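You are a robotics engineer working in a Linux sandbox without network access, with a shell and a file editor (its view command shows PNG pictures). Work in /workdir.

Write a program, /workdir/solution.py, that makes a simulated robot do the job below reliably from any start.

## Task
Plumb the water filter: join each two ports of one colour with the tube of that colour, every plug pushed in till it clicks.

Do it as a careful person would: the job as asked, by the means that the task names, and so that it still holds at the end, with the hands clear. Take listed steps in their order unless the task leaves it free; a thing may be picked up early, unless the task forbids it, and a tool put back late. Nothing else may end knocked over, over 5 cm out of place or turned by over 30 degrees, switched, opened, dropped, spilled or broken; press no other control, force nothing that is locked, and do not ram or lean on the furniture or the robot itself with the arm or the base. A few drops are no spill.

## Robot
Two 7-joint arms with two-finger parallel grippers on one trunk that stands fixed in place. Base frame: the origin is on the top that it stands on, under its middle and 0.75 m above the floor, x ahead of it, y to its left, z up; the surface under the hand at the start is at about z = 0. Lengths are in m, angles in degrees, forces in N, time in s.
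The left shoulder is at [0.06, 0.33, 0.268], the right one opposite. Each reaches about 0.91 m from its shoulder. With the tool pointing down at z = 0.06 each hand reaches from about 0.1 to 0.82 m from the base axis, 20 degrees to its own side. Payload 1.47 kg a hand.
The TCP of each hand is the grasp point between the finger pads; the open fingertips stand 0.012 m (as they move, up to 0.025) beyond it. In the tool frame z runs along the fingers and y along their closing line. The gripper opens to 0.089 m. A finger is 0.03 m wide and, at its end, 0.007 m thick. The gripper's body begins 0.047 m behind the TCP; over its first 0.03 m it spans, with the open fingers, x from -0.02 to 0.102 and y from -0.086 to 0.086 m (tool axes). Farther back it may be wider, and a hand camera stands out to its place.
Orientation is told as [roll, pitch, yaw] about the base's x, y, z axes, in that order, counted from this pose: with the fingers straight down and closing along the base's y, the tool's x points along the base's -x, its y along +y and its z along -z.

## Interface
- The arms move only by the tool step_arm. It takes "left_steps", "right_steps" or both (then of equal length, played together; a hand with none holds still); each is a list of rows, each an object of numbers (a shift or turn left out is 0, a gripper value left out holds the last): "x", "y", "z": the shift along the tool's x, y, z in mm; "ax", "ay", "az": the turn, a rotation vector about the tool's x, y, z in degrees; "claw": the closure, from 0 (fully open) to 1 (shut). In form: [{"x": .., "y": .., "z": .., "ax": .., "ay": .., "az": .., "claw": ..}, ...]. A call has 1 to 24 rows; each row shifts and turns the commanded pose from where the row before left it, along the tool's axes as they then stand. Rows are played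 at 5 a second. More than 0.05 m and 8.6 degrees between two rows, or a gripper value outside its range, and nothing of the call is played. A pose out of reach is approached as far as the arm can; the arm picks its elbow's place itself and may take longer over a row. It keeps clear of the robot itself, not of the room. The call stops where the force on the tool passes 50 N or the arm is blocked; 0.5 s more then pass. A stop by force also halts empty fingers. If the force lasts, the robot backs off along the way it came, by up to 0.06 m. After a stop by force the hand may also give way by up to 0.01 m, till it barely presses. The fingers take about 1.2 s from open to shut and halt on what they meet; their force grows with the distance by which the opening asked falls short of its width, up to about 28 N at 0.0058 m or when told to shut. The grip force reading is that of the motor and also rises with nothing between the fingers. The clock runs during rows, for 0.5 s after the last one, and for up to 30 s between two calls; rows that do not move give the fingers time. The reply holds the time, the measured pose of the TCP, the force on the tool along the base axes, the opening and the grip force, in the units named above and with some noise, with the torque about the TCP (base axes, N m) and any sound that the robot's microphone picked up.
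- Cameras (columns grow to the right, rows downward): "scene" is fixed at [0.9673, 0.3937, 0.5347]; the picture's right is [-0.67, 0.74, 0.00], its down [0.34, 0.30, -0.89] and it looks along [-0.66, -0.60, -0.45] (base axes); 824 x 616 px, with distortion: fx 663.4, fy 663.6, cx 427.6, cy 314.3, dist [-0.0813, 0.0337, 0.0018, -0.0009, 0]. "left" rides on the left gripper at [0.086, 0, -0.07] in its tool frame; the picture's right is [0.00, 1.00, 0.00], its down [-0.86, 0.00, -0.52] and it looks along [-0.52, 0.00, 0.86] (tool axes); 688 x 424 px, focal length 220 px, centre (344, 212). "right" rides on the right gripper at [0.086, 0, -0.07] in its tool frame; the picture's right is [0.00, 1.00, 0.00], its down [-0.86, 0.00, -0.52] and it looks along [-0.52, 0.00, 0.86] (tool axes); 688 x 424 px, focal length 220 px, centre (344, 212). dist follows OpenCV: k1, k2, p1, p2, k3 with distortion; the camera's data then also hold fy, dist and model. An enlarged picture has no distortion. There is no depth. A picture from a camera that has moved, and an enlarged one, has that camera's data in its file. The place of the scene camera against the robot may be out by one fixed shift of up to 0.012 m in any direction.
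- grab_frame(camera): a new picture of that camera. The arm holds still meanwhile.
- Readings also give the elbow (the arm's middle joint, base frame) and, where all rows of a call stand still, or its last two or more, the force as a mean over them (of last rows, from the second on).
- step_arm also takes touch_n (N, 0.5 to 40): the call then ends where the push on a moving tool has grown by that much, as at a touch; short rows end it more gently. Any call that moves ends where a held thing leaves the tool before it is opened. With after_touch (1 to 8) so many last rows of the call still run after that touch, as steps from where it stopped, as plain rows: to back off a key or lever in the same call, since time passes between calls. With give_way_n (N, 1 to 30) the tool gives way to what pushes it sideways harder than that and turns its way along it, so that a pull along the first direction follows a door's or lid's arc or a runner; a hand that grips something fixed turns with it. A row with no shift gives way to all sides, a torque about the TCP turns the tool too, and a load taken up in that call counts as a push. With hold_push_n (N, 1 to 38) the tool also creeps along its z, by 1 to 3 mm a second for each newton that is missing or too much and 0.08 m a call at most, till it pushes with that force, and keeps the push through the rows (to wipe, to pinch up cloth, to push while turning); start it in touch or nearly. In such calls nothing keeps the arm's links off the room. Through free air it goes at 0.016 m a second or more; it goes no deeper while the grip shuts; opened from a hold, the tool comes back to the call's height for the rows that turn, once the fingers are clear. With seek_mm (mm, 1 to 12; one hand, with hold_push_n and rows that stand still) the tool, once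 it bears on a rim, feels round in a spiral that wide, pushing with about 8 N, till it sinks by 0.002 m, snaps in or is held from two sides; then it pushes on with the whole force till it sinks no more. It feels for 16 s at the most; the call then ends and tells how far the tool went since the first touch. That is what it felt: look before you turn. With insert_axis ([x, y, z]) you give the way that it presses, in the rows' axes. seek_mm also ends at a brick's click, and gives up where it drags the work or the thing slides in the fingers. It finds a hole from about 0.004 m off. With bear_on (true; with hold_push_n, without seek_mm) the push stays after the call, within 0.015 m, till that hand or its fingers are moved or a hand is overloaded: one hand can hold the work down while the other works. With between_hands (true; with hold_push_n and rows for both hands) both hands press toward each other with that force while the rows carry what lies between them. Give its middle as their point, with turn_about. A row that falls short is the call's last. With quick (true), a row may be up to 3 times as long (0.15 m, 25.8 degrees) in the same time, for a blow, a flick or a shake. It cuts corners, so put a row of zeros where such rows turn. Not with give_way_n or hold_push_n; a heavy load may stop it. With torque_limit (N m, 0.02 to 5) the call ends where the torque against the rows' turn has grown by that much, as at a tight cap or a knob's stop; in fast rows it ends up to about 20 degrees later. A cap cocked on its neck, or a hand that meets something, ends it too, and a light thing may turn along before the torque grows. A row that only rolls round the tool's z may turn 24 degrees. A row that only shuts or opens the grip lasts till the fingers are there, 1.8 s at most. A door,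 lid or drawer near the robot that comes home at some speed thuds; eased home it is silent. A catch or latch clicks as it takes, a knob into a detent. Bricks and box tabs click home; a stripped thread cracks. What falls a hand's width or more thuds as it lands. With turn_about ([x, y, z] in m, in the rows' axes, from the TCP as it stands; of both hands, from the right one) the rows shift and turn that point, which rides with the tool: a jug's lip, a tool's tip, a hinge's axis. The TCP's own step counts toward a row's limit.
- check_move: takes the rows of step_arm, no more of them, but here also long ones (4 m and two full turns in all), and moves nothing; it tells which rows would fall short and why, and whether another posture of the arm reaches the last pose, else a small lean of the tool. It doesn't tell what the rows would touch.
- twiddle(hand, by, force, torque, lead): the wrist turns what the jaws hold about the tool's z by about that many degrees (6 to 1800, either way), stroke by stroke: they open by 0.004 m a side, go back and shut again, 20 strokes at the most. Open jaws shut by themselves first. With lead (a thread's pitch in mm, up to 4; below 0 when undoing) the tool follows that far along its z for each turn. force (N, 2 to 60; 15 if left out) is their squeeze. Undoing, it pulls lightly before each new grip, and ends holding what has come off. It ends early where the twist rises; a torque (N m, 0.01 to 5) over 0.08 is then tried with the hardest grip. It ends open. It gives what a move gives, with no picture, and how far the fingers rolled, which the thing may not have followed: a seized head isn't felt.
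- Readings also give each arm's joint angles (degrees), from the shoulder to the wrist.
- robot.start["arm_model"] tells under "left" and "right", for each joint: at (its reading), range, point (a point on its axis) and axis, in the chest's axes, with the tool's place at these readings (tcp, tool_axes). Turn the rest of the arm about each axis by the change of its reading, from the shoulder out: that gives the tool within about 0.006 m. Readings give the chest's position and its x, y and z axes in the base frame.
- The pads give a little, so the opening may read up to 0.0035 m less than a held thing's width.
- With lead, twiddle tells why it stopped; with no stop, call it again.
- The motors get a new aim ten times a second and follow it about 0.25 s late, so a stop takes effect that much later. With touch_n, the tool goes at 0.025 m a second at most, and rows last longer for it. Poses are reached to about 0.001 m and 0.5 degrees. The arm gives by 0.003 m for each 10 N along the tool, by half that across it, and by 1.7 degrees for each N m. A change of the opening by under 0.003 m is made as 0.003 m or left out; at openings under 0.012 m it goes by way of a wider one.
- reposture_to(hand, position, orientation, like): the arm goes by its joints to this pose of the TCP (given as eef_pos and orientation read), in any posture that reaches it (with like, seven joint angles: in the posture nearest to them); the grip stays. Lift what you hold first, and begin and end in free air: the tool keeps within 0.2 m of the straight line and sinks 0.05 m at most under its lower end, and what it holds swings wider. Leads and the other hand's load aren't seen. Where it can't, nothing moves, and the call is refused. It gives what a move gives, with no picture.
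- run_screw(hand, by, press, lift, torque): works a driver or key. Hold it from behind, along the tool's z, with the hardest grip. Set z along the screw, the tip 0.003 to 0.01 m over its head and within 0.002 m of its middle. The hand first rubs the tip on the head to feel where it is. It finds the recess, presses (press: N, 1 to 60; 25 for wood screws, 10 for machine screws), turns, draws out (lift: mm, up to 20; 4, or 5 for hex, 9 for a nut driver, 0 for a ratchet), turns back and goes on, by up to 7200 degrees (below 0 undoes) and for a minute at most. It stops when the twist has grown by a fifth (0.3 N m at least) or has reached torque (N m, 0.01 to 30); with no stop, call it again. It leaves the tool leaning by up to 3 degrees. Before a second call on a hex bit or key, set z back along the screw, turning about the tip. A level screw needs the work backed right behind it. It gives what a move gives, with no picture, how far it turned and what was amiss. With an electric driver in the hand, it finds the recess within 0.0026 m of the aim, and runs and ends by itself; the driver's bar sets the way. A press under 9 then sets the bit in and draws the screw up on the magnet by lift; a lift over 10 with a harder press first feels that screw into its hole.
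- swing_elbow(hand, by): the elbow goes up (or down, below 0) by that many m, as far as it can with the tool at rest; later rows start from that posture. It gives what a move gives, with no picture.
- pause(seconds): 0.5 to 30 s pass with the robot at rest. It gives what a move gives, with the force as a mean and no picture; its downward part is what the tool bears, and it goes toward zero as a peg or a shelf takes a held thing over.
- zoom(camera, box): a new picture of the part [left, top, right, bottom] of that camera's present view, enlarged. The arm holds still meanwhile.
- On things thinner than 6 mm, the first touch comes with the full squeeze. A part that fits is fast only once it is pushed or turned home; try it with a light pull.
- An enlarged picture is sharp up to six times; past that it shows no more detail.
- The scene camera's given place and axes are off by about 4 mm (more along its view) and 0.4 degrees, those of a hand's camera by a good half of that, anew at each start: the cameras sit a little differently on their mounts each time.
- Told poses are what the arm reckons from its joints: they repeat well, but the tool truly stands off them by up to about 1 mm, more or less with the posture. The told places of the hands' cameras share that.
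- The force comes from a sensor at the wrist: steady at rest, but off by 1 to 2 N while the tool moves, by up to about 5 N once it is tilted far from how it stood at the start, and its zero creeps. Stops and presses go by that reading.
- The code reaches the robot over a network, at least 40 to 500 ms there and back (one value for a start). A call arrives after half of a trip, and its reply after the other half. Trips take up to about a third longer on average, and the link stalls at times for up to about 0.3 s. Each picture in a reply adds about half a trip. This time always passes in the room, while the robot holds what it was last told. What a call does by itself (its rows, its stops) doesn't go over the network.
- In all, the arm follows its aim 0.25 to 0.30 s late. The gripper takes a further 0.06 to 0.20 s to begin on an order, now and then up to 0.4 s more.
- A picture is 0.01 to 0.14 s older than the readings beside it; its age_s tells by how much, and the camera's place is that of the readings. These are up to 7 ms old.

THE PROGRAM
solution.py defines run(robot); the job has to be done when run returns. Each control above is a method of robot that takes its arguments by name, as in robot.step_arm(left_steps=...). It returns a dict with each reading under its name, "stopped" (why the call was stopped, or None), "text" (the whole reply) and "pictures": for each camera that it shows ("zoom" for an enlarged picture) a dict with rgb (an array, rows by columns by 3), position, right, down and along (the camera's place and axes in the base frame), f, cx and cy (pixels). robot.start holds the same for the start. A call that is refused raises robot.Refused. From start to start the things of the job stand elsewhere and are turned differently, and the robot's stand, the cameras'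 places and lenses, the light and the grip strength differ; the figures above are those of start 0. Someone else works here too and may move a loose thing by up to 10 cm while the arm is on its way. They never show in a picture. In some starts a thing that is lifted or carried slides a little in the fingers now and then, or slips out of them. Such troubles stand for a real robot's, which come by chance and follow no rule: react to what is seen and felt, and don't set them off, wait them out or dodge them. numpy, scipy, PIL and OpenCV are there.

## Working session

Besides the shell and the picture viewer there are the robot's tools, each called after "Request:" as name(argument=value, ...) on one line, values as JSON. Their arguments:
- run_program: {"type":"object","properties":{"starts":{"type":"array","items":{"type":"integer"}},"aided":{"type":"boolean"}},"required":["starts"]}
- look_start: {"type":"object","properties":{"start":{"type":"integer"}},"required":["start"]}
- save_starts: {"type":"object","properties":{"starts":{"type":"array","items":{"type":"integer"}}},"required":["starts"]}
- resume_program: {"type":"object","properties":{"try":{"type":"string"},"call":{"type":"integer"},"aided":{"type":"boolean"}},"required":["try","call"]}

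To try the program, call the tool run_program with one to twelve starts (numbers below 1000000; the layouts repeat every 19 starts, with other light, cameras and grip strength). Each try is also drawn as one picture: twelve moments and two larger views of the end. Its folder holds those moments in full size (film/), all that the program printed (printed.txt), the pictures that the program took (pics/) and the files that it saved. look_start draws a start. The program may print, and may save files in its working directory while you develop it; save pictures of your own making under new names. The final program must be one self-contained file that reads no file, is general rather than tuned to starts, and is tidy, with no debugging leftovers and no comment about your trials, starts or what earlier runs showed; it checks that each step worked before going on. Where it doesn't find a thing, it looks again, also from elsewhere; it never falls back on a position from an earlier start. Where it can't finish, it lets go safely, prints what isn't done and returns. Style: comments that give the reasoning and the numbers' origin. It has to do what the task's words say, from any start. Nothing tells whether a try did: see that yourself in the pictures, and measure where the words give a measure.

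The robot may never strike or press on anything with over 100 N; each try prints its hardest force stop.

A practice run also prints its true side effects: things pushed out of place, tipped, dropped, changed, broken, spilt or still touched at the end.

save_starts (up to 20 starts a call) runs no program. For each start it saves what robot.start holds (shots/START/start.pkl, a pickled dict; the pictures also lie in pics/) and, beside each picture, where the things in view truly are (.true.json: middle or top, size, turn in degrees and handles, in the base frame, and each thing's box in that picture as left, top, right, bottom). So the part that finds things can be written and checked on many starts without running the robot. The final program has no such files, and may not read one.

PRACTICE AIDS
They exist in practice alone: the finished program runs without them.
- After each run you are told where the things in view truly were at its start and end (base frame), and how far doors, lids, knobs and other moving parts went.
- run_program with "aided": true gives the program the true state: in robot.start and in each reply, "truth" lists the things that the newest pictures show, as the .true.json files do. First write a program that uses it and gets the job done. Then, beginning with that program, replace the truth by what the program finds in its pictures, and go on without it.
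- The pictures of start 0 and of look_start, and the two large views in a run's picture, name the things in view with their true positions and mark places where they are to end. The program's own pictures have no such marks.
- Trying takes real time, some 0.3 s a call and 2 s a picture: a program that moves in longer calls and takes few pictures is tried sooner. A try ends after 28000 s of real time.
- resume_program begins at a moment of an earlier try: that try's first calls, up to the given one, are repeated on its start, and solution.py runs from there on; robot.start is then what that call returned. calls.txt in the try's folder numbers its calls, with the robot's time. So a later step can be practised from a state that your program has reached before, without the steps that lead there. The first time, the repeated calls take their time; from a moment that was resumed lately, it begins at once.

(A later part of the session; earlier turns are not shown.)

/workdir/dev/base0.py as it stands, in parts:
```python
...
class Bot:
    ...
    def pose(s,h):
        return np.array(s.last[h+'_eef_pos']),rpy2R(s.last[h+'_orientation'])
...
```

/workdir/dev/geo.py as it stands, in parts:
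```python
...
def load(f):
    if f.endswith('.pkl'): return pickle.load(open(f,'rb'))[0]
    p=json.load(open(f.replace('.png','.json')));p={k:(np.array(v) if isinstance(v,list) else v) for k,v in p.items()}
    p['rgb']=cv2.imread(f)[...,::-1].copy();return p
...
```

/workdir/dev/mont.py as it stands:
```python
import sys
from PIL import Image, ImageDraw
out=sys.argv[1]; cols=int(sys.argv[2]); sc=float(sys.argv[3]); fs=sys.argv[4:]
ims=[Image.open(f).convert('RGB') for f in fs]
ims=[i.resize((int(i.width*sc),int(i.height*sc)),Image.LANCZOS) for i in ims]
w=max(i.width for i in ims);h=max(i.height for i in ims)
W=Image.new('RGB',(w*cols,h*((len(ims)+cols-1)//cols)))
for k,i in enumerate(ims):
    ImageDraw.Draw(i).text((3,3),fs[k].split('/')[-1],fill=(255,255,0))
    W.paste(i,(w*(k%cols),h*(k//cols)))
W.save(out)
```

Request:
resume_program(try="005_start5", call=21, aided=true)

```text
start 5: the program ran to its end; ended at 73 s after 35 calls; force stops 0; side effects: none; picture: runs/007_start5/film.png
truly, at the start (base frame, m): green tube middle [0.482, -0.238, 0.004]; green plug middle [0.371, -0.238, 0.007], turned 74.0 degrees; green plug middle [0.387, -0.18, 0.007], turned 74.0 degrees; red tube middle [0.474, -0.081, 0.004]; red plug middle [0.372, -0.122, 0.007], turned 96.0 degrees; red plug middle [0.366, -0.062, 0.007], turned 96.0 degrees; orange tube middle [0.516, 0.049, 0.004]; orange plug middle [0.419, -0.001, 0.007], turned 102.0 degrees; orange plug middle [0.406, 0.058, 0.007], turned 102.0 degrees; blue tube middle [0.475, 0.17, 0.004]; blue plug middle [0.367, 0.15, 0.007], turned 85.0 degrees; blue plug middle [0.372, 0.21, 0.007], turned 85.0 degrees; yellow tube middle [0.501, 0.285, 0.004]; yellow plug middle [0.399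, 0.245, 0.007], turned 96.0 degrees; yellow plug middle [0.393, 0.305, 0.007], turned 96.0 degrees; purple tube middle [0.53, 0.455, 0.004]
truly, at the end (base frame, m): green tube middle [0.406, -0.13, 0.018]; green plug middle [0.351, -0.244, 0.007], turned 137.0 degrees; green plug middle [0.282, -0.096, 0.042], turned 85.0 degrees; red tube middle [0.474, -0.081, 0.004]; red plug middle [0.372, -0.122, 0.007], turned 96.0 degrees; red plug middle [0.366, -0.062, 0.007], turned 96.0 degrees; orange tube middle [0.516, 0.049, 0.004]; orange plug middle [0.419, -0.001, 0.007], turned 102.0 degrees; orange plug middle [0.406, 0.058, 0.007], turned 102.0 degrees; blue tube middle [0.475, 0.17, 0.004]; blue plug middle [0.367, 0.15, 0.007], turned 85.0 degrees; blue plug middle [0.372, 0.21, 0.007], turned 85.0 degrees; yellow tube middle [0.501, 0.285, 0.004]; yellow plug middle [0.399, 0.245, 0.007], turned 96.0 degrees; yellow plug middle [0.393, 0.305, 0.007], turned 96.0 degrees; purple tube middle [0.53, 0.455, 0.004]
[22.7, -4.4, 18.9, 151.1, 12.6, 39.4, 36.9] None []
40.0 [] [21.75, -8.28, -1.23] [-0.24, -0.39, 0.15]
62.7 right [0.2971, -0.0969, 0.0669] [-0.4, -8.5, 174.4] F [22.2, -9.0, -1.5] gap 0.0135 27.7 [22.8, -4.8, 19.0, 151.4, 12.7, 39.4, 37.0] None []
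42.0 [] [22.04, -9.03, -1.44] [-0.26, -0.38, 0.16]
63.9 right [0.2934, -0.0967, 0.0667] [-0.2, -8.9, 174.4] F [18.3, -10.8, 0.5] gap 0.0133 28.1 [23.0, -5.0, 19.2, 151.6, 13.1, 39.7, 37.1] None []
44.0 [] [17.95, -10.04, 0.36] [-0.2, -0.28, 0.13]
    {'name': 'green plug', 'centre': [0.352, -0.245, 0.007], 'size': [0.015, 0.013, 0.043], 'yaw': 137.0, 'tilt': 90, 'foot_top_z': [-0.001, 0.016]}
    {'name': 'green plug', 'centre': [0.281, -0.096, 0.042], 'size': [0.015, 0.013, 0.043], 'yaw': 86.0, 'tilt': 89, 'foot_top_z': [0.033, 0.052]}
65.3 right [0.2935, -0.0966, 0.0665] [-0.1, -9.3, 174.5] F [12.5, -9.1, 3.1] gap 0.0133 27.8 [22.9, -4.7, 19.1, 151.2, 13.1, 40.2, 36.8] None []
[] [12.54, -9.26, 3.05] [-0.18, -0.14, 0.13]
66.5 right [0.2937, -0.0966, 0.0663] [-0.1, -9.6, 174.6] F [6.7, -5.2, 2.7] gap 0.0133 27.8 [22.8, -4.4, 19.0, 151.0, 13.3, 40.5, 36.4] None []
[] [6.71, -5.17, 2.78] [-0.09, -0.05, 0.07]
67.7 right [0.294, -0.0966, 0.0662] [0.0, -10.2, 174.7] F [0.1, -3.9, 6.4] gap 0.0133 27.6 [22.7, -3.9, 18.9, 150.5, 13.3, 41.1, 36.1] None []
[] [0.19, -3.81, 6.32] [-0.1, 0.19, 0.07]
68.9 right [0.2943, -0.0966, 0.0658] [0.1, -10.7, 174.9] F [-5.6, -2.9, 8.2] gap 0.0133 27.6 [22.6, -3.5, 18.8, 150.0, 13.3, 41.6, 35.7] None []
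[] [-5.6, -2.87, 8.32] [-0.08, 0.36, 0.07]
70.1 right [0.2951, -0.0963, 0.0647] [0.2, -11.1, 175.1] F [-10.3, -2.3, 9.2] gap 0.0133 27.9 [22.4, -3.0, 18.7, 149.6, 13.2, 41.9, 35.5] None []
[] [-10.39, -2.21, 9.31] [-0.04, 0.48, 0.06]
71.5 right [0.2951, -0.0964, 0.0647] [0.3, -11.1, 175.0] F [0.3, 0.0, 0.3] gap 0.0252 0.0 [22.5, -3.0, 18.7, 149.7, 13.1, 41.9, 35.6] None []
72.9 right [0.3286, -0.0997, 0.1241] [-0.5, -8.9, 174.7] F [-0.1, -0.2, 0.3] gap 0.0252 0.0 [20.6, -8.9, 16.7, 143.7, 11.3, 51.7, 34.7] None []
    {'name': 'green tube', 'centre': [0.406, -0.13, 0.018], 'corners': [[0.468, -0.119, 0.007], [0.445, -0.086, 0.024], [0.309, -0.098, 0.041], [0.37, -0.224, 0.007]], 'top_z': 0.041}
    {'name': 'green plug', 'centre': [0.351, -0.244, 0.007], 'size': [0.015, 0.013, 0.043], 'yaw': 137.0, 'tilt': 90, 'foot_top_z': [-0.001, 0.016]}
    {'name': 'green plug', 'centre': [0.282, -0.096, 0.042], 'size': [0.015, 0.013, 0.043], 'yaw': 85.0, 'tilt': 92, 'foot_top_z': [0.032, 0.051]}
```

```bash
cd /workdir/runs/; cd $(ls -d * | tail -1); pwd; cut -c1-250 printed.txt | sed 's/gap \([0-9.]*\) \([0-9.]*\) \[.*\] None/\1 \2/' | grep -v "^left_\|^chest\|elbow"|head -50; cd pics;  python3 /workdir/dev/mont.py /tmp/a.png 3 0.8 $(ls *.png | grep -v ^000 | tail -7)
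```

```text
/workdir/runs/007_start5
39.7 right [0.3291, -0.0986, 0.0632] [-0.2, -9.9, 174.7] F [0.3, -0.3, -0.3] 0.014 27.9 []
    {'name': 'green plug', 'centre': [0.355, -0.245, 0.007], 'size': [0.015, 0.013, 0.043], 'yaw': 127.0, 'tilt': 90, 'foot_top_z': [-0.001, 0.016]}
    {'name': 'green plug', 'centre': [0.313, -0.097, 0.041], 'size': [0.015, 0.013, 0.043], 'yaw': 86.0, 'tilt': 90, 'foot_top_z': [0.032, 0.049]}
41.0 right [0.3228, -0.0988, 0.063] [-0.2, -10.0, 174.8] F [0.4, 0.3, -0.5] 0.014 28.2 []
6 [] [0.35, 0.18, -0.47] [-0.05, 0.07, 0.0]
42.2 right [0.3222, -0.0977, 0.0634] [-0.2, -9.8, 174.8] F [2.8, -1.3, 0.1] 0.014 28.1 []
8.0 [] [2.6, -1.28, 0.07] [0.03, 0.05, 0.01]
    {'name': 'green plug', 'centre': [0.355, -0.245, 0.007], 'size': [0.015, 0.013, 0.043], 'yaw': 128.0, 'tilt': 90, 'foot_top_z': [-0.001, 0.016]}
    {'name': 'green plug', 'centre': [0.306, -0.096, 0.041], 'size': [0.015, 0.013, 0.043], 'yaw': 86.0, 'tilt': 90, 'foot_top_z': [0.032, 0.049]}
43.5 right [0.3202, -0.098, 0.0643] [-0.2, -9.9, 174.8] F [2.7, -1.2, 1.8] 0.014 27.6 []
10.0 [] [3.47, -1.68, 1.4] [-0.05, 0.1, 0.04]
44.7 right [0.319, -0.0979, 0.0643] [-0.2, -9.8, 174.8] F [4.4, -1.7, 1.3] 0.014 27.8 []
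12.0 [] [4.41, -1.76, 1.31] [-0.03, 0.04, 0.05]
45.9 right [0.3177, -0.0978, 0.0646] [-0.2, -9.5, 174.8] F [6.8, -2.4, -0.1] 0.014 28.3 []
14.0 [] [6.67, -2.42, 0.02] [-0.02, -0.05, 0.05]
    {'name': 'green plug', 'centre': [0.354, -0.244, 0.007], 'size': [0.015, 0.013, 0.043], 'yaw': 130.0, 'tilt': 90, 'foot_top_z': [-0.001, 0.016]}
    {'name': 'green plug', 'centre': [0.301, -0.096, 0.042], 'size': [0.015, 0.013, 0.043], 'yaw': 86.0, 'tilt': 90, 'foot_top_z': [0.033, 0.051]}
47.1 right [0.3146, -0.0976, 0.0646] [-0.2, -9.7, 174.8] F [4.4, -2.2, 1.0] 0.014 28.0 []
16.0 [] [3.95, -2.04, 1.01] [-0.04, 0.0, 0.06]
48.4 right [0.314, -0.0976, 0.0646] [-0.2, -9.5, 174.7] F [6.9, -2.5, 0.0] 0.014 29.0 []
18.0 [] [6.55, -2.51, 0.12] [-0.03, -0.08, 0.06]
49.5 right [0.3133, -0.0974, 0.065] [-0.3, -9.3, 174.7] F [9.9, -3.0, -1.2] 0.014 27.8 []
20.0 [] [9.72, -3.01, -1.23] [-0.02, -0.21, 0.05]
50.7 right [0.3125, -0.0976, 0.0651] [-0.3, -9.0, 174.6] F [11.9, -3.1, -2.1] 0.014 27.6 []
22.0 [] [11.96, -3.13, -2.2] [-0.06, -0.33, 0.07]
51.9 right [0.3116, -0.0976, 0.0654] [-0.4, -8.8, 174.5] F [14.3, -3.9, -3.0] 0.0135 27.9 []
24.0 [] [14.14, -4.5, -2.94] [-0.08, -0.42, 0.08]
53.1 right [0.3078, -0.0969, 0.0651] [-0.2, -9.3, 174.6] F [10.9, -5.1, 0.0] 0.0135 27.7 []
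26.0 ['heard: snap'] [11.1, -5.23, 0.05] [-0.12, -0.22, 0.11]
54.3 right [0.3076, -0.097, 0.0653] [-0.3, -8.9, 174.4] F [14.9, -5.7, -2.9] 0.0135 27.5 []
28.0 [] [14.89, -5.7, -2.98] [-0.2, -0.35, 0.11]
55.5 right [0.3074, -0.0971, 0.0655] [-0.3, -8.6, 174.4] F [19.1, -6.2, -4.8] 0.0135 27.6 []
30.0 [] [18.9, -6.22, -4.84] [-0.24, -0.46, 0.13]
56.7 right [0.3072, -0.0972, 0.0655] [-0.4, -8.4, 174.4] F [22.5, -7.3, -3.9] 0.0135 28.3 []
32.0 [] [22.3, -7.27, -4.04] [-0.28, -0.48, 0.17]
57.9 right [0.3064, -0.0971, 0.0661] [-0.4, -8.4, 174.4] F [23.9, -7.5, -4.1] 0.0135 28.0 []
34.0 [] [24.03, -7.46, -4.33] [-0.28, -0.49, 0.2]
59.1 right [0.3043, -0.0969, 0.0667] [-0.4, -8.3, 174.4] F [24.6, -7.7, -4.1] 0.0135 27.7 []
36.0 [] [24.72, -7.69, -4.17] [-0.26, -0.47, 0.19]
60.3 right [0.2991, -0.0967, 0.0667] [-0.3, -8.7, 174.4] F [17.9, -7.6, 0.1] 0.0135 28.5 []
38.0 [] [19.73, -7.75, -0.47] [-0.21, -0.34, 0.13]
61.5 right [0.299, -0.0967, 0.0667] [-0.4, -8.5, 174.4] F [22.0, -8.2, -1.4] 0.0135 27.7 []
40.0 [] [21.75, -8.28, -1.23] [-0.24, -0.39, 0.15]
62.7 right [0.2971, -0.0969, 0.0669] [-0.4, -8.5, 174.4] F [22.2, -9.0, -1.5] 0.0135 27.7 []
42.0 [] [22.04, -9.03, -1.44] [-0.26, -0.38, 0.16]
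63.9 right [0.2934, -0.0967, 0.0667] [-0.2, -8.9, 174.4] F [18.3, -10.8, 0.5] 0.0133 28.1 []
44.0 [] [17.95, -10.04, 0.36] [-0.2, -0.28, 0.13]
    {'name': 'green plug', 'centre': [0.352, -0.245, 0.007], 'size': [0.015, 0.013, 0.043], 'yaw': 137.0, 'tilt': 90, 'foot_top_z': [-0.001, 0.016]}
    {'name': 'green plug', 'centre': [0.281, -0.096, 0.042], 'size': [0.015, 0.013, 0.043], 'yaw': 86.0, 'tilt': 89, 'foot_top_z': [0.033, 0.052]}
65.3 right [0.2935, -0.0966, 0.0665] [-0.1, -9.3, 174.5] F [12.5, -9.1, 3.1] 0.0133 27.8 []
```

View /tmp/a.png

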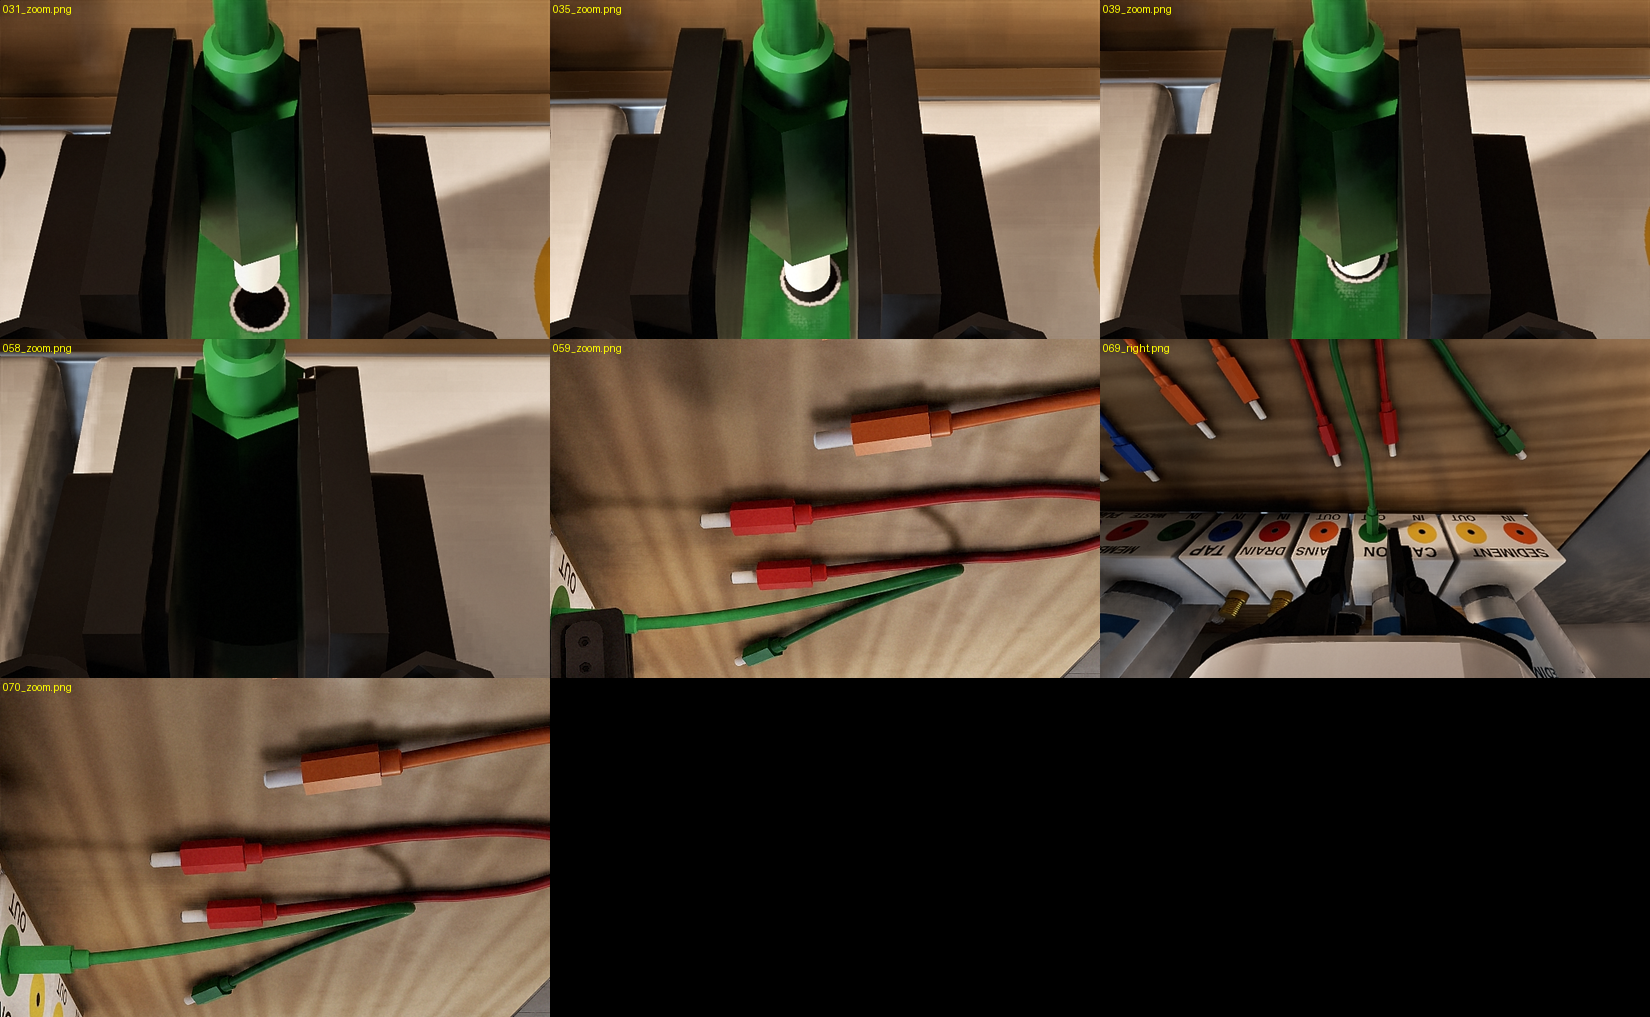

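```bash
cd /workdir/runs; ls 007_start5/film; python3 -c "
from PIL import Image
import glob
a=Image.open('005_start5/film/'+sorted(glob.glob('005_start5/film/*'))[-1].split('/')[-1]);b=Image.open(sorted(glob.glob('007_start5/film/*'))[-1]);print(a.size)
c=Image.open('005_start5/pics/038_right.png');d=Image.open('007_start5/pics/069_right.png')
W=Image.new('RGB',(max(2*a.width,1376),a.height+424));W.paste(a,(0,0));W.paste(b,(a.width,0));W.paste(c,(0,a.height));W.paste(d,(688,a.height));W.save('/tmp/a.png')"
```

```text
00_37s.png
01_42s.png
02_42s.png
03_48s.png
04_54s.png
05_54s.png
06_60s.png
07_60s.png
08_67s.png
09_72s.png
10_72s.png
11_73s.png
(640, 400)
```

View /tmp/a.png

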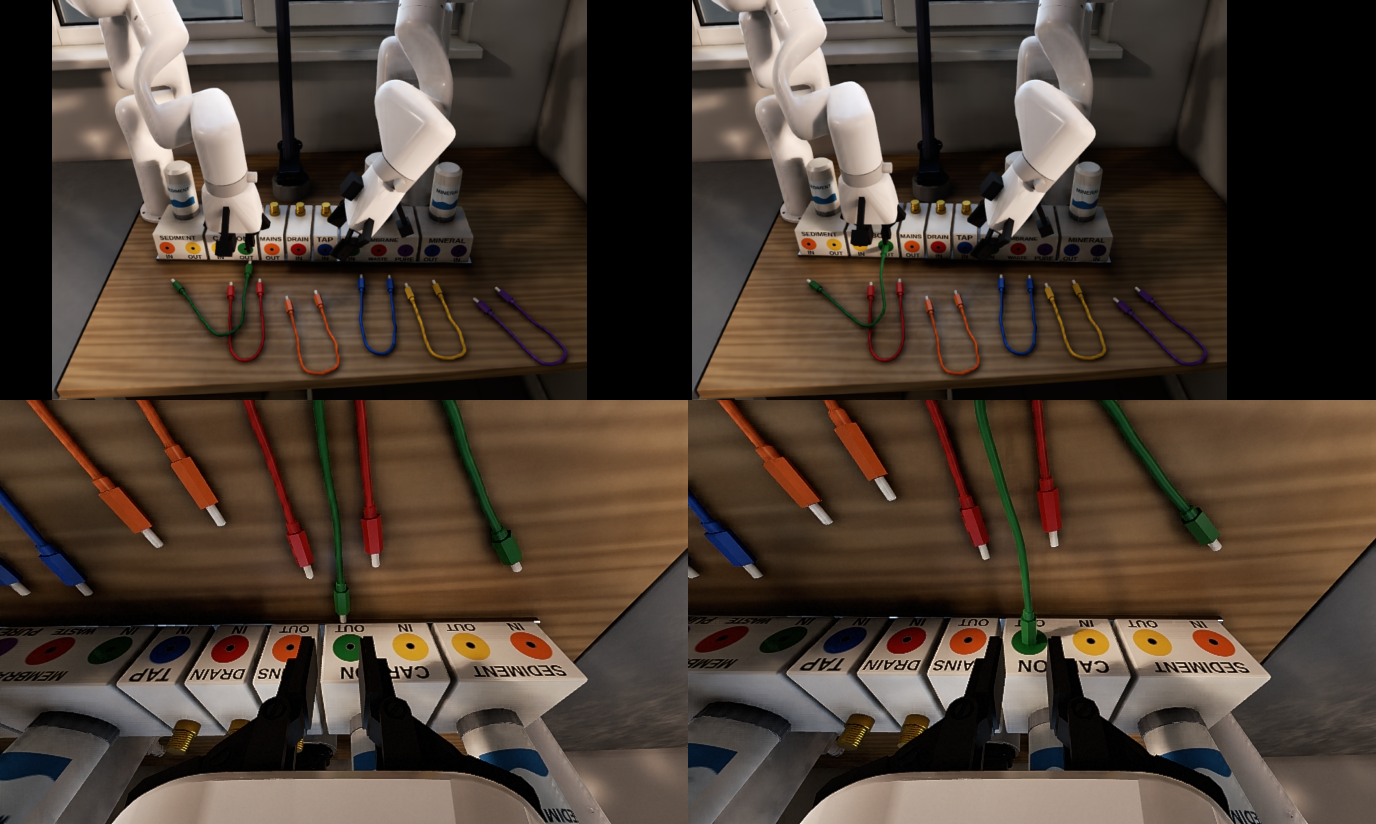

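```bash
cd /workdir/dev; cat > p1_core.py <<'EOF'
import numpy as np
import cv2
from scipy.optimize import least_squares, linear_sum_assignment
from scipy.spatial.transform import Rotation

UP = np.array([0.0, 0.0, 1.0])
PORTS = 12
PORT_PITCH = 0.058
PORT_Z = 0.041
DISC_R = 0.0175
HUES = {"red": 355, "orange": 18, "yellow": 45, "green": 130, "blue": 220, "purple": 275}
FULL_GAP = 0.0889


def heading(angle):
    """Level unit vector, `angle` degrees from the base's x."""
    return np.array([np.cos(np.radians(angle)), np.sin(np.radians(angle)), 0.0])


def angle_of(v):
    return float(np.degrees(np.arctan2(v[1], v[0])))


def wrap(angle):
    return (angle + 180.0) % 360.0 - 180.0


def tool_axes(angle, lean):
    """Fingers down, the camera's side towards `angle`, the wrist leaning that way by `lean`."""
    return Rotation.from_euler("yz", [lean, angle], degrees=True).as_matrix() @ np.diag([1.0, -1.0, -1.0])


class View:
    def __init__(self, picture, fix=np.zeros(6)):
        self.picture = picture
        self.rgb = np.asarray(picture["rgb"])
        self.told = np.array([picture["right"], picture["down"], picture["along"]], float).T
        self.focal = np.array([picture["f"], picture.get("fy", picture["f"])], float)
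        self.centre = np.array([picture["cx"], picture["cy"]], float) - 0.5
        self.dist = np.array(picture["dist"], float) if "dist" in picture else None
        self.correct(fix)

    def correct(self, fix):
        self.origin = np.array(self.picture["position"], float) + self.told @ fix[:3]
        self.axes = self.told @ Rotation.from_rotvec(fix[3:]).as_matrix()

    def project(self, points):
        local = (np.asarray(points) - self.origin) @ self.axes
        xy = local[..., :2] / np.maximum(local[..., 2:], 1e-3)
        if self.dist is not None:
            k1, k2, p1, p2, _ = self.dist
            xy = np.clip(xy, -1.2, 1.2)
            x, y = xy[..., 0], xy[..., 1]
            r2 = x * x + y * y
            gain = 1 + k1 * r2 + k2 * r2 * r2
            xy = np.stack([x * gain + 2 * p1 * x * y + p2 * (r2 + 2 * x * x),
                           y * gain + 2 * p2 * x * y + p1 * (r2 + 2 * y * y)], -1)
        return xy * self.focal + self.centre

    def rays(self, pixels):
        xy = (np.asarray(pixels, float) - self.centre) / self.focal
        if self.dist is not None:
            xy = cv2.undistortPoints(xy.reshape(-1, 1, 2), np.eye(3), self.dist).reshape(xy.shape)
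        return np.concatenate([xy, np.ones_like(xy[..., :1])], -1) @ self.axes.T

    def on_plane(self, pixels, point, normal):
        rays = self.rays(pixels)
        return self.origin + rays * (((point - self.origin) @ normal) / (rays @ normal))[..., None]

    def sample(self, points, image=None):
        """Colours at a 2-D array of 3-D points; black outside the picture."""
        px = self.project(points).astype(np.float32)
        image = self.rgb.astype(np.float32) if image is None else image
        return cv2.remap(image, px[..., 0], px[..., 1], cv2.INTER_LINEAR)


def saturation(rgb):
    top = rgb.max(-1)
    return (top - rgb.min(-1)) / (top + 12.0)


class Filter:
    def __init__(self, x, y, angle):
        self.pose = np.array([x, y, angle], float)

    @property
    def out(self):
        return heading(self.pose[2])

    @property
    def along(self):
        return heading(self.pose[2] + 90)

    def port(self, index):
        middle = np.array([self.pose[0], self.pose[1], PORT_Z])
        return middle + (np.asarray(index)[..., None] - (PORTS - 1) / 2) * PORT_PITCH * self.along


def round_blobs(view):
    """Centres, at port height, of the coloured blobs that have a disc's size and shape."""
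    sat = saturation(cv2.GaussianBlur(view.rgb.astype(np.float32), (0, 0), 0.8))
    found = []
    for level in (0.35, 0.42, 0.5, 0.58, 0.66):
        mask = cv2.morphologyEx((sat > level).astype(np.uint8), cv2.MORPH_OPEN, np.ones((3, 3), np.uint8))
        for outline in cv2.findContours(mask, cv2.RETR_LIST, cv2.CHAIN_APPROX_NONE)[0]:
            if not 16 < len(outline) < 600 or cv2.contourArea(outline, True) > 0:
                continue
            centre, (minor, major), _ = cv2.fitEllipse(outline)
            fill = cv2.contourArea(outline) / (np.pi / 4 * minor * major + 1e-6)
            if not (0.92 < fill < 1.08 and major < 3.5 * minor) or view.rays(centre)[2] > -0.05:
                continue
            point = view.on_plane(centre, PORT_Z * UP, UP)
            size = 2 * DISC_R * view.focal[0] / ((point - view.origin) @ view.axes[:, 2])
            if 0.6 < major / size < 1.8 and all(np.linalg.norm(point - p) > 0.015 for p in found):
                found.append(point)
    return np.array(found).reshape(-1, 3)


def find_filter(view):
    """The filter's rough pose from a picture that shows both of its end ports, else None."""
    blobs, best = round_blobs(view), None
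    for first in blobs:
        for last in blobs:
            length = np.linalg.norm(last - first)
            if last[1] <= first[1] or abs(length / (PORT_PITCH * (PORTS - 1)) - 1) > 0.12:
                continue
            row = np.linspace(first, last, PORTS)
            miss = np.linalg.norm(row[:, None] - blobs, axis=-1).min(1)
            score = np.clip(1 - (miss / 0.015) ** 2, 0, 1).sum()
            if score > 7 and (best is None or score > best[0]):
                best = score, first, last
    if best is None:
        return None
    _, first, last = best
    return Filter(*((first + last) / 2)[:2], angle_of(last - first) - 90)


def disc_centre(view, guess, along):
    """Pixel of the centre of the disc that lies within 20 mm of `guess` on the face, else None."""
    cell, half = 0.0005, 90
    steps = np.arange(-half, half + 1) * cell
    patch = view.sample(guess + steps[None, :, None] * along + steps[:, None, None] * UP)
    sat = cv2.GaussianBlur(saturation(patch), (0, 0), 1.0)
    radius = DISC_R / cell
    r = np.hypot(*np.mgrid[-44:45, -44:45])
    inside, outside = (r > radius - 9) & (r < radius - 2), (r > radius + 2) & (r < radius + 9)
    kernel = (inside / inside.sum() - outside / outside.sum()).astype(np.float32)
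    response = cv2.matchTemplate(sat, kernel, cv2.TM_CCORR)
    _, contrast, _, corner = cv2.minMaxLoc(response)
    if contrast < 0.15:
        return None
    centre = np.array(corner) + 44.0
    turn = np.linspace(0, 2 * np.pi, 72, endpoint=False)
    spokes = np.stack([np.cos(turn), np.sin(turn)], -1)
    radii = radius + np.arange(-8, 8.01, 0.25)
    grid = (centre + spokes[:, None] * radii[:, None]).astype(np.float32)
    colours = cv2.remap(patch, grid[..., 0], grid[..., 1], cv2.INTER_LINEAR)
    inner, outer = colours[:, :10].mean(1), colours[:, -10:].mean(1)
    clear = (saturation(inner) - saturation(outer) > 0.6 * contrast) & (outer.min(-1) > 1.5 * inner.min(-1) + 8)
    if clear.sum() < 30:
        return None
    step = outer - inner
    share = np.einsum("srk,sk->sr", colours - inner[:, None], step) / ((step ** 2).sum(-1)[:, None] + 1e-6)
    edge = radii[0] + 0.25 * (np.clip(1 - share, 0, 1).sum(1) - 0.5)
    terms = np.c_[spokes, np.ones(len(spokes))][clear]
    fit = least_squares(lambda p: terms @ p - edge[clear], [0, 0, radius], loss="cauchy", f_scale=0.4)
    good = np.abs(fit.fun) < 1.0
    if good.sum() < 30 or np.linalg.norm(spokes[clear][good].mean(0)) > 0.55 or abs(fit.x[2] - radius) > 3:
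        return None
    shift = (centre + fit.x[:2] - half) * cell
    disc_centre.radius = fit.x[2] * cell
    return view.project(guess + shift[0] * along + shift[1] * UP)


def see_ports(view, unit):
    """{port index: pixel} of the discs that this view shows clearly."""
    seen = {}
    size = np.array(view.rgb.shape[1::-1])
    for index in range(PORTS):
        place = unit.port(index)
        pixel, ray = view.project(place), view.origin - place
        if (pixel > 0).all() and (pixel < size).all() and ray @ unit.out > 0.35 * np.linalg.norm(ray):
            pixel = disc_centre(view, place, unit.along)
            if pixel is not None:
                seen[index] = pixel
    return seen
EOF
cat > t1.py <<'EOF'
exec(open('p1_core.py').read())
import pickle,time
np.set_printoptions(precision=4,suppress=True,linewidth=160)
for i in range(19):
    s=pickle.load(open(f'../shots/{i}/start.pkl','rb'))
    v=View(s['pictures']['scene']);t=time.time()
    f=find_filter(v)
    if f is None: print(i,None,len(round_blobs(v)));continue
    seen=see_ports(v,f)
    idx=np.array(list(seen));px=np.array(list(seen.values()))
    def res(p):
        return (v.project(Filter(*p[:3]).port(idx)+UP*p[3])-px).ravel()
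    r=least_squares(res,[*f.pose,0])
    print(i,len(round_blobs(v)),f.pose,len(seen),r.x,np.abs(r.fun).max().round(2),round(disc_centre.radius,4),round(time.time()-t,2))
EOF
python3 t1.py
```

```text
0 22 [ 0.3075 -0.1818  2.1718] 12 [ 0.3123 -0.1781  2.1371  0.0033] 0.21 0.0172 0.28
1 22 [ 0.2774  0.0455 -0.6953] 12 [ 0.2937  0.0468 -0.7627  0.0073] 0.24 0.0174 0.23
2 18 [0.3196 0.0766 1.9441] 12 [ 0.317   0.0772  2.0134 -0.0011] 0.28 0.0169 0.24
3 18 [ 0.2817 -0.0536  1.6682] 12 [ 0.2963 -0.0505  1.3551  0.0052] 0.76 0.0174 0.25
4 15 [0.2837 0.0768 0.3474] 12 [0.2873 0.0775 0.3488 0.0039] 0.11 0.017 0.24
5 17 [ 0.2897  0.0617 -4.3305] 12 [ 0.2969  0.0611 -4.4065  0.0059] 0.31 0.0171 0.23
6 16 [ 0.2625  0.0865 -3.706 ] 12 [ 0.2808  0.089  -3.7022  0.0069] 0.2 0.0172 0.25
7 19 [0.3119 0.0915 0.4817] 12 [0.3226 0.0848 0.4266 0.0057] 0.15 0.0173 0.22
8 14 [ 0.307   0.0631 -0.5746] 12 [ 0.3121  0.0669 -0.6174  0.0025] 0.1 0.017 0.25
9 17 [ 0.2994 -0.0819 -3.4071] 12 [ 0.3041 -0.0826 -3.4616  0.0029] 0.03 0.0169 0.23
10 17 [ 0.2836 -0.0569  0.866 ] 12 [ 0.2882 -0.0601  0.8481  0.0045] 0.11 0.0172 0.22
11 18 [ 0.3216 -0.0689 -2.1475] 12 [ 0.3259 -0.0691 -2.1585  0.005 ] 0.09 0.0171 0.22
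12 18 [ 0.3035  0.0595 -1.9299] 12 [ 0.3069  0.0584 -1.9208  0.0028] 0.07 0.0169 0.22
13 17 [ 0.2711  0.065  -1.6067] 12 [ 0.2757  0.0639 -1.6608  0.0017] 0.12 0.017 0.22
14 20 [ 0.3277  0.0608 -0.2285] 12 [ 0.3373  0.0636 -0.1981  0.0044] 0.31 0.0171 0.22
15 16 [ 0.2559 -0.1255  2.7867] 12 [ 0.2634 -0.1253  2.882   0.0037] 0.75 0.0169 0.23
16 19 [0.3087 0.0897 4.8759] 12 [0.3192 0.0955 4.7636 0.0058] 0.32 0.0172 0.3
17 18 [ 0.2894  0.0622 -4.7145] 12 [ 0.2982  0.0608 -4.6696  0.0036] 0.28 0.017 0.24
18 20 [ 0.2654 -0.0193  0.1935] 12 [ 0.2884 -0.0056  0.3185  0.0126] 0.72 0.0172 0.24
```

```bash
cd /workdir/dev; cat > p2_arm.py <<'EOF'


class Blocked(Exception):
    """A move ended short of its goal."""


class Arm:
    def __init__(self, robot, name, state):
        self.robot, self.name, self.state = robot, name, state
        self.side = 1 if name == "left" else -1
        model = robot.start["arm_model"][name]
        self.shoulder = np.array(model["point"][0], float) + robot.start["chest position"]
        self.fix = np.zeros(6)
        wrist = np.sign(model["axis"][6][2]) * self.read("joint angles")[6]
        self.angle = self.bearing(self.position) + wrist
        self.adopt_measured_pose()

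    def read(self, key):
        return np.array(self.state[f"{self.name}_{key}"], float)

    @property
    def position(self):
        return self.read("eef_pos")

    @property
    def axes(self):
        turn = Rotation.from_euler("xyz", self.read("orientation"), degrees=True)
        return turn.as_matrix() @ np.diag([-1.0, 1.0, -1.0])

    def bearing(self, point):
        return angle_of(point - self.shoulder)

    def adopt_measured_pose(self):
        self.aim, self.aim_axes = self.position, self.axes
        self.angle += wrap(angle_of(self.aim_axes[:, 0]) - self.angle)
        self.lean = float(np.degrees(np.arcsin(-self.aim_axes[2, 0])))

    def plan(self, path, step=0.048, gap=None):
        """Rows along the waypoints (position, angle, lean); the aim is moved to their end."""
        rows = []
        for goal, angle, lean in path:
            start, turn, tip = self.aim, angle - self.angle, lean - self.lean
            count = int(max(1, np.ceil(np.linalg.norm(goal - start) / step), np.ceil(np.hypot(turn, tip) / 8.0)))
            for left in np.arange(count - 1, -1, -1) / count:
                point, axes = goal + (start - goal) * left, tool_axes(angle - turn * left, lean - tip * left)
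                shift = self.aim_axes.T @ (point - self.aim) * 1000
                spin = Rotation.from_matrix(self.aim_axes.T @ axes).as_rotvec(degrees=True)
                rows.append(dict(zip(("x", "y", "z", "ax", "ay", "az"), map(float, [*shift, *spin]))))
                self.aim, self.aim_axes = point, axes
            self.angle, self.lean = angle, lean
        if gap is not None:
            rows[0]["claw"] = float(np.clip(1 - gap / FULL_GAP, 0, 1))
        return rows

    def play(self, rows, **options):
        reply = None
        for first in range(0, len(rows), 24):
            reply = self.robot.step_arm(**{f"{self.name}_steps": rows[first:first + 24]}, **options)
            self.state.update(reply)
            if reply["stopped"]:
                self.adopt_measured_pose()
                break
        return reply

    def move(self, *path, step=0.048, gap=None):
        reply = self.play(self.plan(path, step, gap) + [{}])
        if reply["stopped"] or np.linalg.norm(self.position - self.aim) > 0.008:
            raise Blocked(f"{self.name} arm: {reply['stopped'] or 'fell short'}")

    def look(self, box=None):
        if box is None:
            reply = self.robot.grab_frame(camera=self.name)
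        else:
            reply = self.robot.zoom(camera=self.name, box=[int(round(b)) for b in box])
        return View(next(iter(reply["pictures"].values())), self.fix)


def move_both(arms, paths, gap=None):
    rows = [arm.plan(path, gap=gap) for arm, path in zip(arms, paths)]
    count = max(map(len, rows)) + 1
    rows = [r + [{}] * (count - len(r)) for r in rows]
    for first in range(0, count, 24):
        reply = arms[0].robot.step_arm(**{f"{a.name}_steps": r[first:first + 24] for a, r in zip(arms, rows)})
        arms[0].state.update(reply)
        if reply["stopped"]:
            for arm in arms:
                arm.adopt_measured_pose()
            raise Blocked(reply["stopped"])
EOF
cat > d1.py <<'EOF'

import pickle
N=[0]
def keep(v,arm,tag):
    tr=arm.robot_last
    pickle.dump(dict(pic=v.picture,state={k:x for k,x in arm.state.items() if k not in('pictures','arm_model')},truth=tr,hand=arm.name),open(f'd{N[0]:03d}_{arm.name}_{tag}.pkl','wb'));N[0]+=1
def run(robot):
    np.set_printoptions(precision=4,suppress=True)
    state=dict(robot.start)
    L,R=arms=[Arm(robot,n,state) for n in('left','right')]
    truth=robot.start['truth']
    for a in arms:a.robot_last=truth
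    unit=find_filter(View(robot.start['pictures']['scene']))
    unit.pose[0]+=0.008
    def at(d,s,z): 
        p=unit.port(5.5)+unit.out*d+unit.along*s;p[2]=z;return p
    A=unit.pose[2]
    park=lambda a:(np.array([0.36,a.side*0.48,0.33]),0,0)
    move_both(arms,[[(at(0.24,a.side*0.22,0.27),0,0)] for a in arms])
    for a in arms:
        keep(a.look(),a,'over');keep(a.look([172,25,516,237]),a,'over2')
    for a,o in((R,L),(L,R)):
        s=a.side
        move_both([a,o],[[(at(0.22,s*0.08,0.22),A,22)],[park(o)]])
        keep(a.look(),a,'cal')
        for d,y,z,an,le in[(0.13,0.02,0.10,-35,15),(0.13,0.22,0.10,35,15),(0.09,0.15,0.075,0,10)]:
            a.move((at(d,s*y,z),A+s*an,le));keep(a.look(),a,'cal')
        keep(a.look([229,230,459,372]),a,'calz')
        plugs=[t for t in truth if 'plug' in t['name'] and (t['centre'][1]-unit.pose[1])*s>0]
        for t in plugs[::2][:3]:
            an=wrap(2*(t['yaw']-90))/2
            if abs(an)>60: continue
            c=np.array(t['centre']);c[2]=0.07
            a.move((c+heading(an)*0.017,an,10),gap=0.03)
            keep(a.look([229,130,459,272]),a,'close')
        # push test next to the end port
        a.move((at(0.05,s*0.319,0.075),A,10),gap=0.013)
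        keep(a.look(),a,'cal')
        P=at(0.05,s*0.319,0.055)
        a.move((P,A,10))
        r=a.play(a.plan([(P-unit.out*0.06,A,10)],step=0.005),touch_n=3)
        p0=a.position
        for k in range(5):
            a.play(a.plan([(a.aim-unit.out*0.003,A,10)])+[{},{}])
            print(a.name,k,round((p0-a.position)@unit.out*1000,1),a.read('mean force'))
        a.move((P+UP*0.03,A,10),gap=FULL_GAP)
        a.move((at(0.12,s*0.25,0.3),A,0))
EOF
cat p1_core.py p2_arm.py d1.py > ../solution.py
```

```text
(no output)
```

Request:
run_program(starts=[0,4,8,12], aided=true)

```text
start 0: the program crashed; ended at 43 s after 34 calls; force stops 0; side effects: none; picture: runs/008_start0/film.png
truly, at the start (base frame, m): green tube middle [0.634, -0.363, 0.003]; green plug middle [0.533, -0.409, 0.007], turned 99.0 degrees; green plug middle [0.524, -0.35, 0.007], turned 99.0 degrees; red tube middle [0.48, -0.38, 0.01]; red plug middle [0.383, -0.431, 0.007], turned 102.0 degrees; red plug middle [0.371, -0.372, 0.007], turned 102.0 degrees; orange tube middle [0.577, -0.219, 0.005]; orange plug middle [0.466, -0.215, 0.007], turned -75.0 degrees; orange plug middle [0.485, -0.284, 0.007], turned -71.0 degrees; blue tube middle [0.522, -0.081, 0.004]; blue plug middle [0.412, -0.067, 0.007], turned 66.0 degrees; blue plug middle [0.436, -0.011, 0.007], turned 67.0 degrees; yellow tube middle [0.579, 0.036, 0.004]; yellow plug middle [0.474, 0.014, 0.008], turned -63.0 degrees; yellow plug middle [0.488, -0.02, 0.009], turned -74.0 degrees; purple tube middle [0.5, 0.149, 0.004]
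truly, at the end (base frame, m): green tube middle [0.634, -0.363, 0.003]; green plug middle [0.533, -0.409, 0.007], turned 99.0 degrees; green plug middle [0.524, -0.35, 0.007], turned 99.0 degrees; red tube middle [0.48, -0.38, 0.01]; red plug middle [0.383, -0.431, 0.007], turned 102.0 degrees; red plug middle [0.371, -0.372, 0.007], turned 102.0 degrees; orange tube middle [0.577, -0.219, 0.005]; orange plug middle [0.466, -0.215, 0.007], turned -75.0 degrees; orange plug middle [0.485, -0.284, 0.007], turned -71.0 degrees; blue tube middle [0.522, -0.081, 0.004]; blue plug middle [0.412, -0.067, 0.007], turned 66.0 degrees; blue plug middle [0.436, -0.011, 0.007], turned 67.0 degrees; yellow tube middle [0.579, 0.036, 0.004]; yellow plug middle [0.474, 0.014, 0.008], turned -63.0 degrees; yellow plug middle [0.488, -0.02, 0.009], turned -74.0 degrees; purple tube middle [0.5, 0.149, 0.004]
right 0 0.1 [ 6.31  2.77 -1.6 ]
right 1 0.3 [11.05  3.78 -4.21]
right 2 1.9 [13.12  3.34 -3.43]
right 3 4.2 [14.68  2.21 -1.91]
right 4 6.5 [15.5   1.68 -1.5 ]
Traceback (most recent call last):
  File "solution.py", line 301, in run
    a.move((at(d,s*y,z),A+s*an,le));keep(a.look(),a,'cal')
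    ~~~~~~^^^^^^^^^^^^^^^^^^^^^^^^^
  File "solution.py", line 254, in move
    raise Blocked(f"{self.name} arm: {reply['stopped'] or 'fell short'}")
<run_path>.Blocked: left arm: fell short

start 4: the program ran to its end; ended at 71 s after 55 calls; force stops 0; side effects: none; picture: runs/008_start4/film.png
truly, at the start (base frame, m): green tube middle [0.527, -0.286, 0.005]; green plug middle [0.415, -0.278, 0.007], turned 71.0 degrees; green plug middle [0.44, -0.219, 0.007], turned 69.0 degrees; red tube middle [0.436, -0.215, 0.004]; red plug middle [0.328, -0.235, 0.007], turned 84.0 degrees; red plug middle [0.333, -0.175, 0.007], turned 84.0 degrees; orange tube middle [0.426, -0.104, 0.004]; orange plug middle [0.32, -0.134, 0.007], turned 90.0 degrees; orange plug middle [0.32, -0.074, 0.007], turned 90.0 degrees; blue tube middle [0.439, 0.004, 0.004]; blue plug middle [0.331, 0.026, 0.007], turned 63.0 degrees; blue plug middle [0.359, 0.079, 0.007], turned 63.0 degrees; yellow tube middle [0.489, 0.173, 0.004]; yellow plug middle [0.38, 0.184, 0.007], turned 68.0 degrees; yellow plug middle [0.402, 0.24, 0.007], turned 68.0 degrees; purple tube middle [0.455, 0.298, 0.004]
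truly, at the end (base frame, m): green tube middle [0.527, -0.286, 0.005]; green plug middle [0.415, -0.278, 0.007], turned 71.0 degrees; green plug middle [0.44, -0.219, 0.007], turned 69.0 degrees; red tube middle [0.436, -0.215, 0.004]; red plug middle [0.328, -0.235, 0.007], turned 84.0 degrees; red plug middle [0.333, -0.175, 0.007], turned 84.0 degrees; orange tube middle [0.426, -0.104, 0.004]; orange plug middle [0.32, -0.134, 0.007], turned 90.0 degrees; orange plug middle [0.32, -0.074, 0.007], turned 90.0 degrees; blue tube middle [0.439, 0.004, 0.004]; blue plug middle [0.331, 0.026, 0.007], turned 63.0 degrees; blue plug middle [0.359, 0.079, 0.007], turned 63.0 degrees; yellow tube middle [0.489, 0.173, 0.004]; yellow plug middle [0.38, 0.184, 0.007], turned 68.0 degrees; yellow plug middle [0.402, 0.24, 0.007], turned 68.0 degrees; purple tube middle [0.455, 0.298, 0.004]
right 0 0.2 [ 5.77 -1.45 -1.23]
right 1 0.5 [10.47 -1.48 -3.27]
right 2 2.3 [13.56 -2.1  -4.04]
right 3 4.9 [13.39 -1.51 -2.13]
right 4 6.9 [13.25 -1.4   0.11]
left 0 0.3 [ 5.73  0.91 -2.28]
left 1 0.5 [12.92 -0.23 -6.62]
left 2 3.6 [10.36 -0.2  -3.8 ]
left 3 4.4 [13.9  -0.16 -3.93]
left 4 6.6 [15.67 -0.64 -1.98]

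start 8: the program ran to its end; ended at 93 s after 55 calls; force stops 0; side effects: none; picture: runs/008_start8/film.png
truly, at the start (base frame, m): green tube middle [0.532, -0.287, 0.004]; green plug middle [0.427, -0.251, 0.007], turned 55.0 degrees; green plug middle [0.461, -0.202, 0.007], turned 55.0 degrees; red tube middle [0.588, -0.013, 0.004]; red plug middle [0.478, -0.034, 0.007], turned 85.0 degrees; red plug middle [0.485, 0.027, 0.007], turned 85.0 degrees; orange tube middle [0.492, 0.019, 0.013]; orange plug middle [0.391, -0.017, 0.007], turned 78.0 degrees; orange plug middle [0.404, 0.042, 0.007], turned 78.0 degrees; blue tube middle [0.505, 0.138, 0.007]; blue plug middle [0.404, 0.119, 0.009], turned -69.0 degrees; blue plug middle [0.403, 0.146, 0.009], turned -106.0 degrees; yellow tube middle [0.494, 0.247, 0.004]; yellow plug middle [0.395, 0.287, 0.007], turned 52.0 degrees; yellow plug middle [0.418, 0.325, 0.007], turned 59.0 degrees; purple tube middle [0.467, 0.399, 0.004]
truly, at the end (base frame, m): green tube middle [0.532, -0.287, 0.004]; green plug middle [0.427, -0.251, 0.007], turned 55.0 degrees; green plug middle [0.461, -0.202, 0.007], turned 55.0 degrees; red tube middle [0.588, -0.013, 0.004]; red plug middle [0.478, -0.034, 0.007], turned 85.0 degrees; red plug middle [0.485, 0.027, 0.007], turned 85.0 degrees; orange tube middle [0.492, 0.019, 0.013]; orange plug middle [0.391, -0.017, 0.007], turned 78.0 degrees; orange plug middle [0.404, 0.042, 0.007], turned 78.0 degrees; blue tube middle [0.505, 0.138, 0.007]; blue plug middle [0.404, 0.119, 0.009], turned -69.0 degrees; blue plug middle [0.403, 0.146, 0.009], turned -106.0 degrees; yellow tube middle [0.494, 0.247, 0.004]; yellow plug middle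 [0.395, 0.287, 0.007], turned 52.0 degrees; yellow plug middle [0.418, 0.325, 0.007], turned 59.0 degrees; purple tube middle [0.467, 0.399, 0.004]
right 0 0.2 [ 5.01 -1.13 -2.76]
right 1 0.6 [10.73 -1.8  -4.42]
right 2 2.2 [12.83 -1.84 -2.99]
right 3 3.4 [14.16 -0.96 -2.79]
right 4 6.3 [14.89 -1.59 -1.19]
left 0 0.0 [ 5.68 -0.55 -3.08]
left 1 0.4 [11.99 -0.28 -6.59]
left 2 1.7 [13.59 -0.36 -3.93]
left 3 3.7 [13.7  -0.4  -1.69]
left 4 5.2 [15.74  0.06 -0.86]

start 12: the program ran to its end; ended at 72 s after 55 calls; force stops 0; side effects: none; picture: runs/008_start12/film.png
truly, at the start (base frame, m): green tube middle [0.467, -0.39, 0.004]; green plug middle [0.358, -0.376, 0.007], turned 66.0 degrees; green plug middle [0.382, -0.32, 0.007], turned 66.0 degrees; red tube middle [0.535, -0.112, 0.004]; red plug middle [0.428, -0.14, 0.007], turned 89.0 degrees; red plug middle [0.429, -0.08, 0.007], turned 89.0 degrees; orange tube middle [0.464, -0.105, 0.013]; orange plug middle [0.36, -0.137, 0.007], turned 89.0 degrees; orange plug middle [0.361, -0.077, 0.007], turned 91.0 degrees; blue tube middle [0.487, 0.079, 0.004]; blue plug middle [0.382, 0.046, 0.007], turned 92.0 degrees; blue plug middle [0.38, 0.106, 0.007], turned 92.0 degrees; yellow tube middle [0.479, 0.18, 0.004]; yellow plug middle [0.373, 0.151, 0.007], turned 89.0 degrees; yellow plug middle [0.373, 0.211, 0.007], turned 89.0 degrees; purple tube middle [0.578, 0.262, 0.003]
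truly, at the end (base frame, m): green tube middle [0.467, -0.39, 0.004]; green plug middle [0.358, -0.376, 0.007], turned 66.0 degrees; green plug middle [0.382, -0.32, 0.007], turned 66.0 degrees; red tube middle [0.535, -0.112, 0.004]; red plug middle [0.428, -0.14, 0.007], turned 89.0 degrees; red plug middle [0.429, -0.08, 0.007], turned 89.0 degrees; orange tube middle [0.464, -0.105, 0.013]; orange plug middle [0.36, -0.137, 0.007], turned 89.0 degrees; orange plug middle [0.361, -0.077, 0.007], turned 91.0 degrees; blue tube middle [0.487, 0.079, 0.004]; blue plug middle [0.382, 0.046, 0.007], turned 92.0 degrees; blue plug middle [0.38, 0.106, 0.007], turned 92.0 degrees; yellow tube middle [0.479, 0.18, 0.004]; yellow plug middle [0.373, 0.151, 0.007], turned 89.0 degrees; yellow plug middle [0.373, 0.211, 0.007], turned 89.0 degrees; purple tube middle [0.578, 0.262, 0.003]
right 0 0.2 [ 6.3   0.57 -3.16]
right 1 0.4 [11.81 -1.83 -6.24]
right 2 2.0 [12.19 -1.75 -4.36]
right 3 4.4 [14.46 -2.56 -2.59]
right 4 5.7 [15.06 -2.98 -1.08]
left 0 0.2 [ 5.52 -0.1  -2.31]
left 1 0.5 [11.14 -1.14 -6.24]
left 2 2.1 [13.27  0.25 -4.05]
left 3 3.9 [14.35 -0.39 -1.83]
left 4 6.0 [15.62  0.32 -1.24]
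```

```bash
cd /workdir/runs; ls
```

```text
002_start1
003_start5
004_start5
005_start5
006_start5
007_start5
008_start0
008_start12
008_start4
008_start8
```

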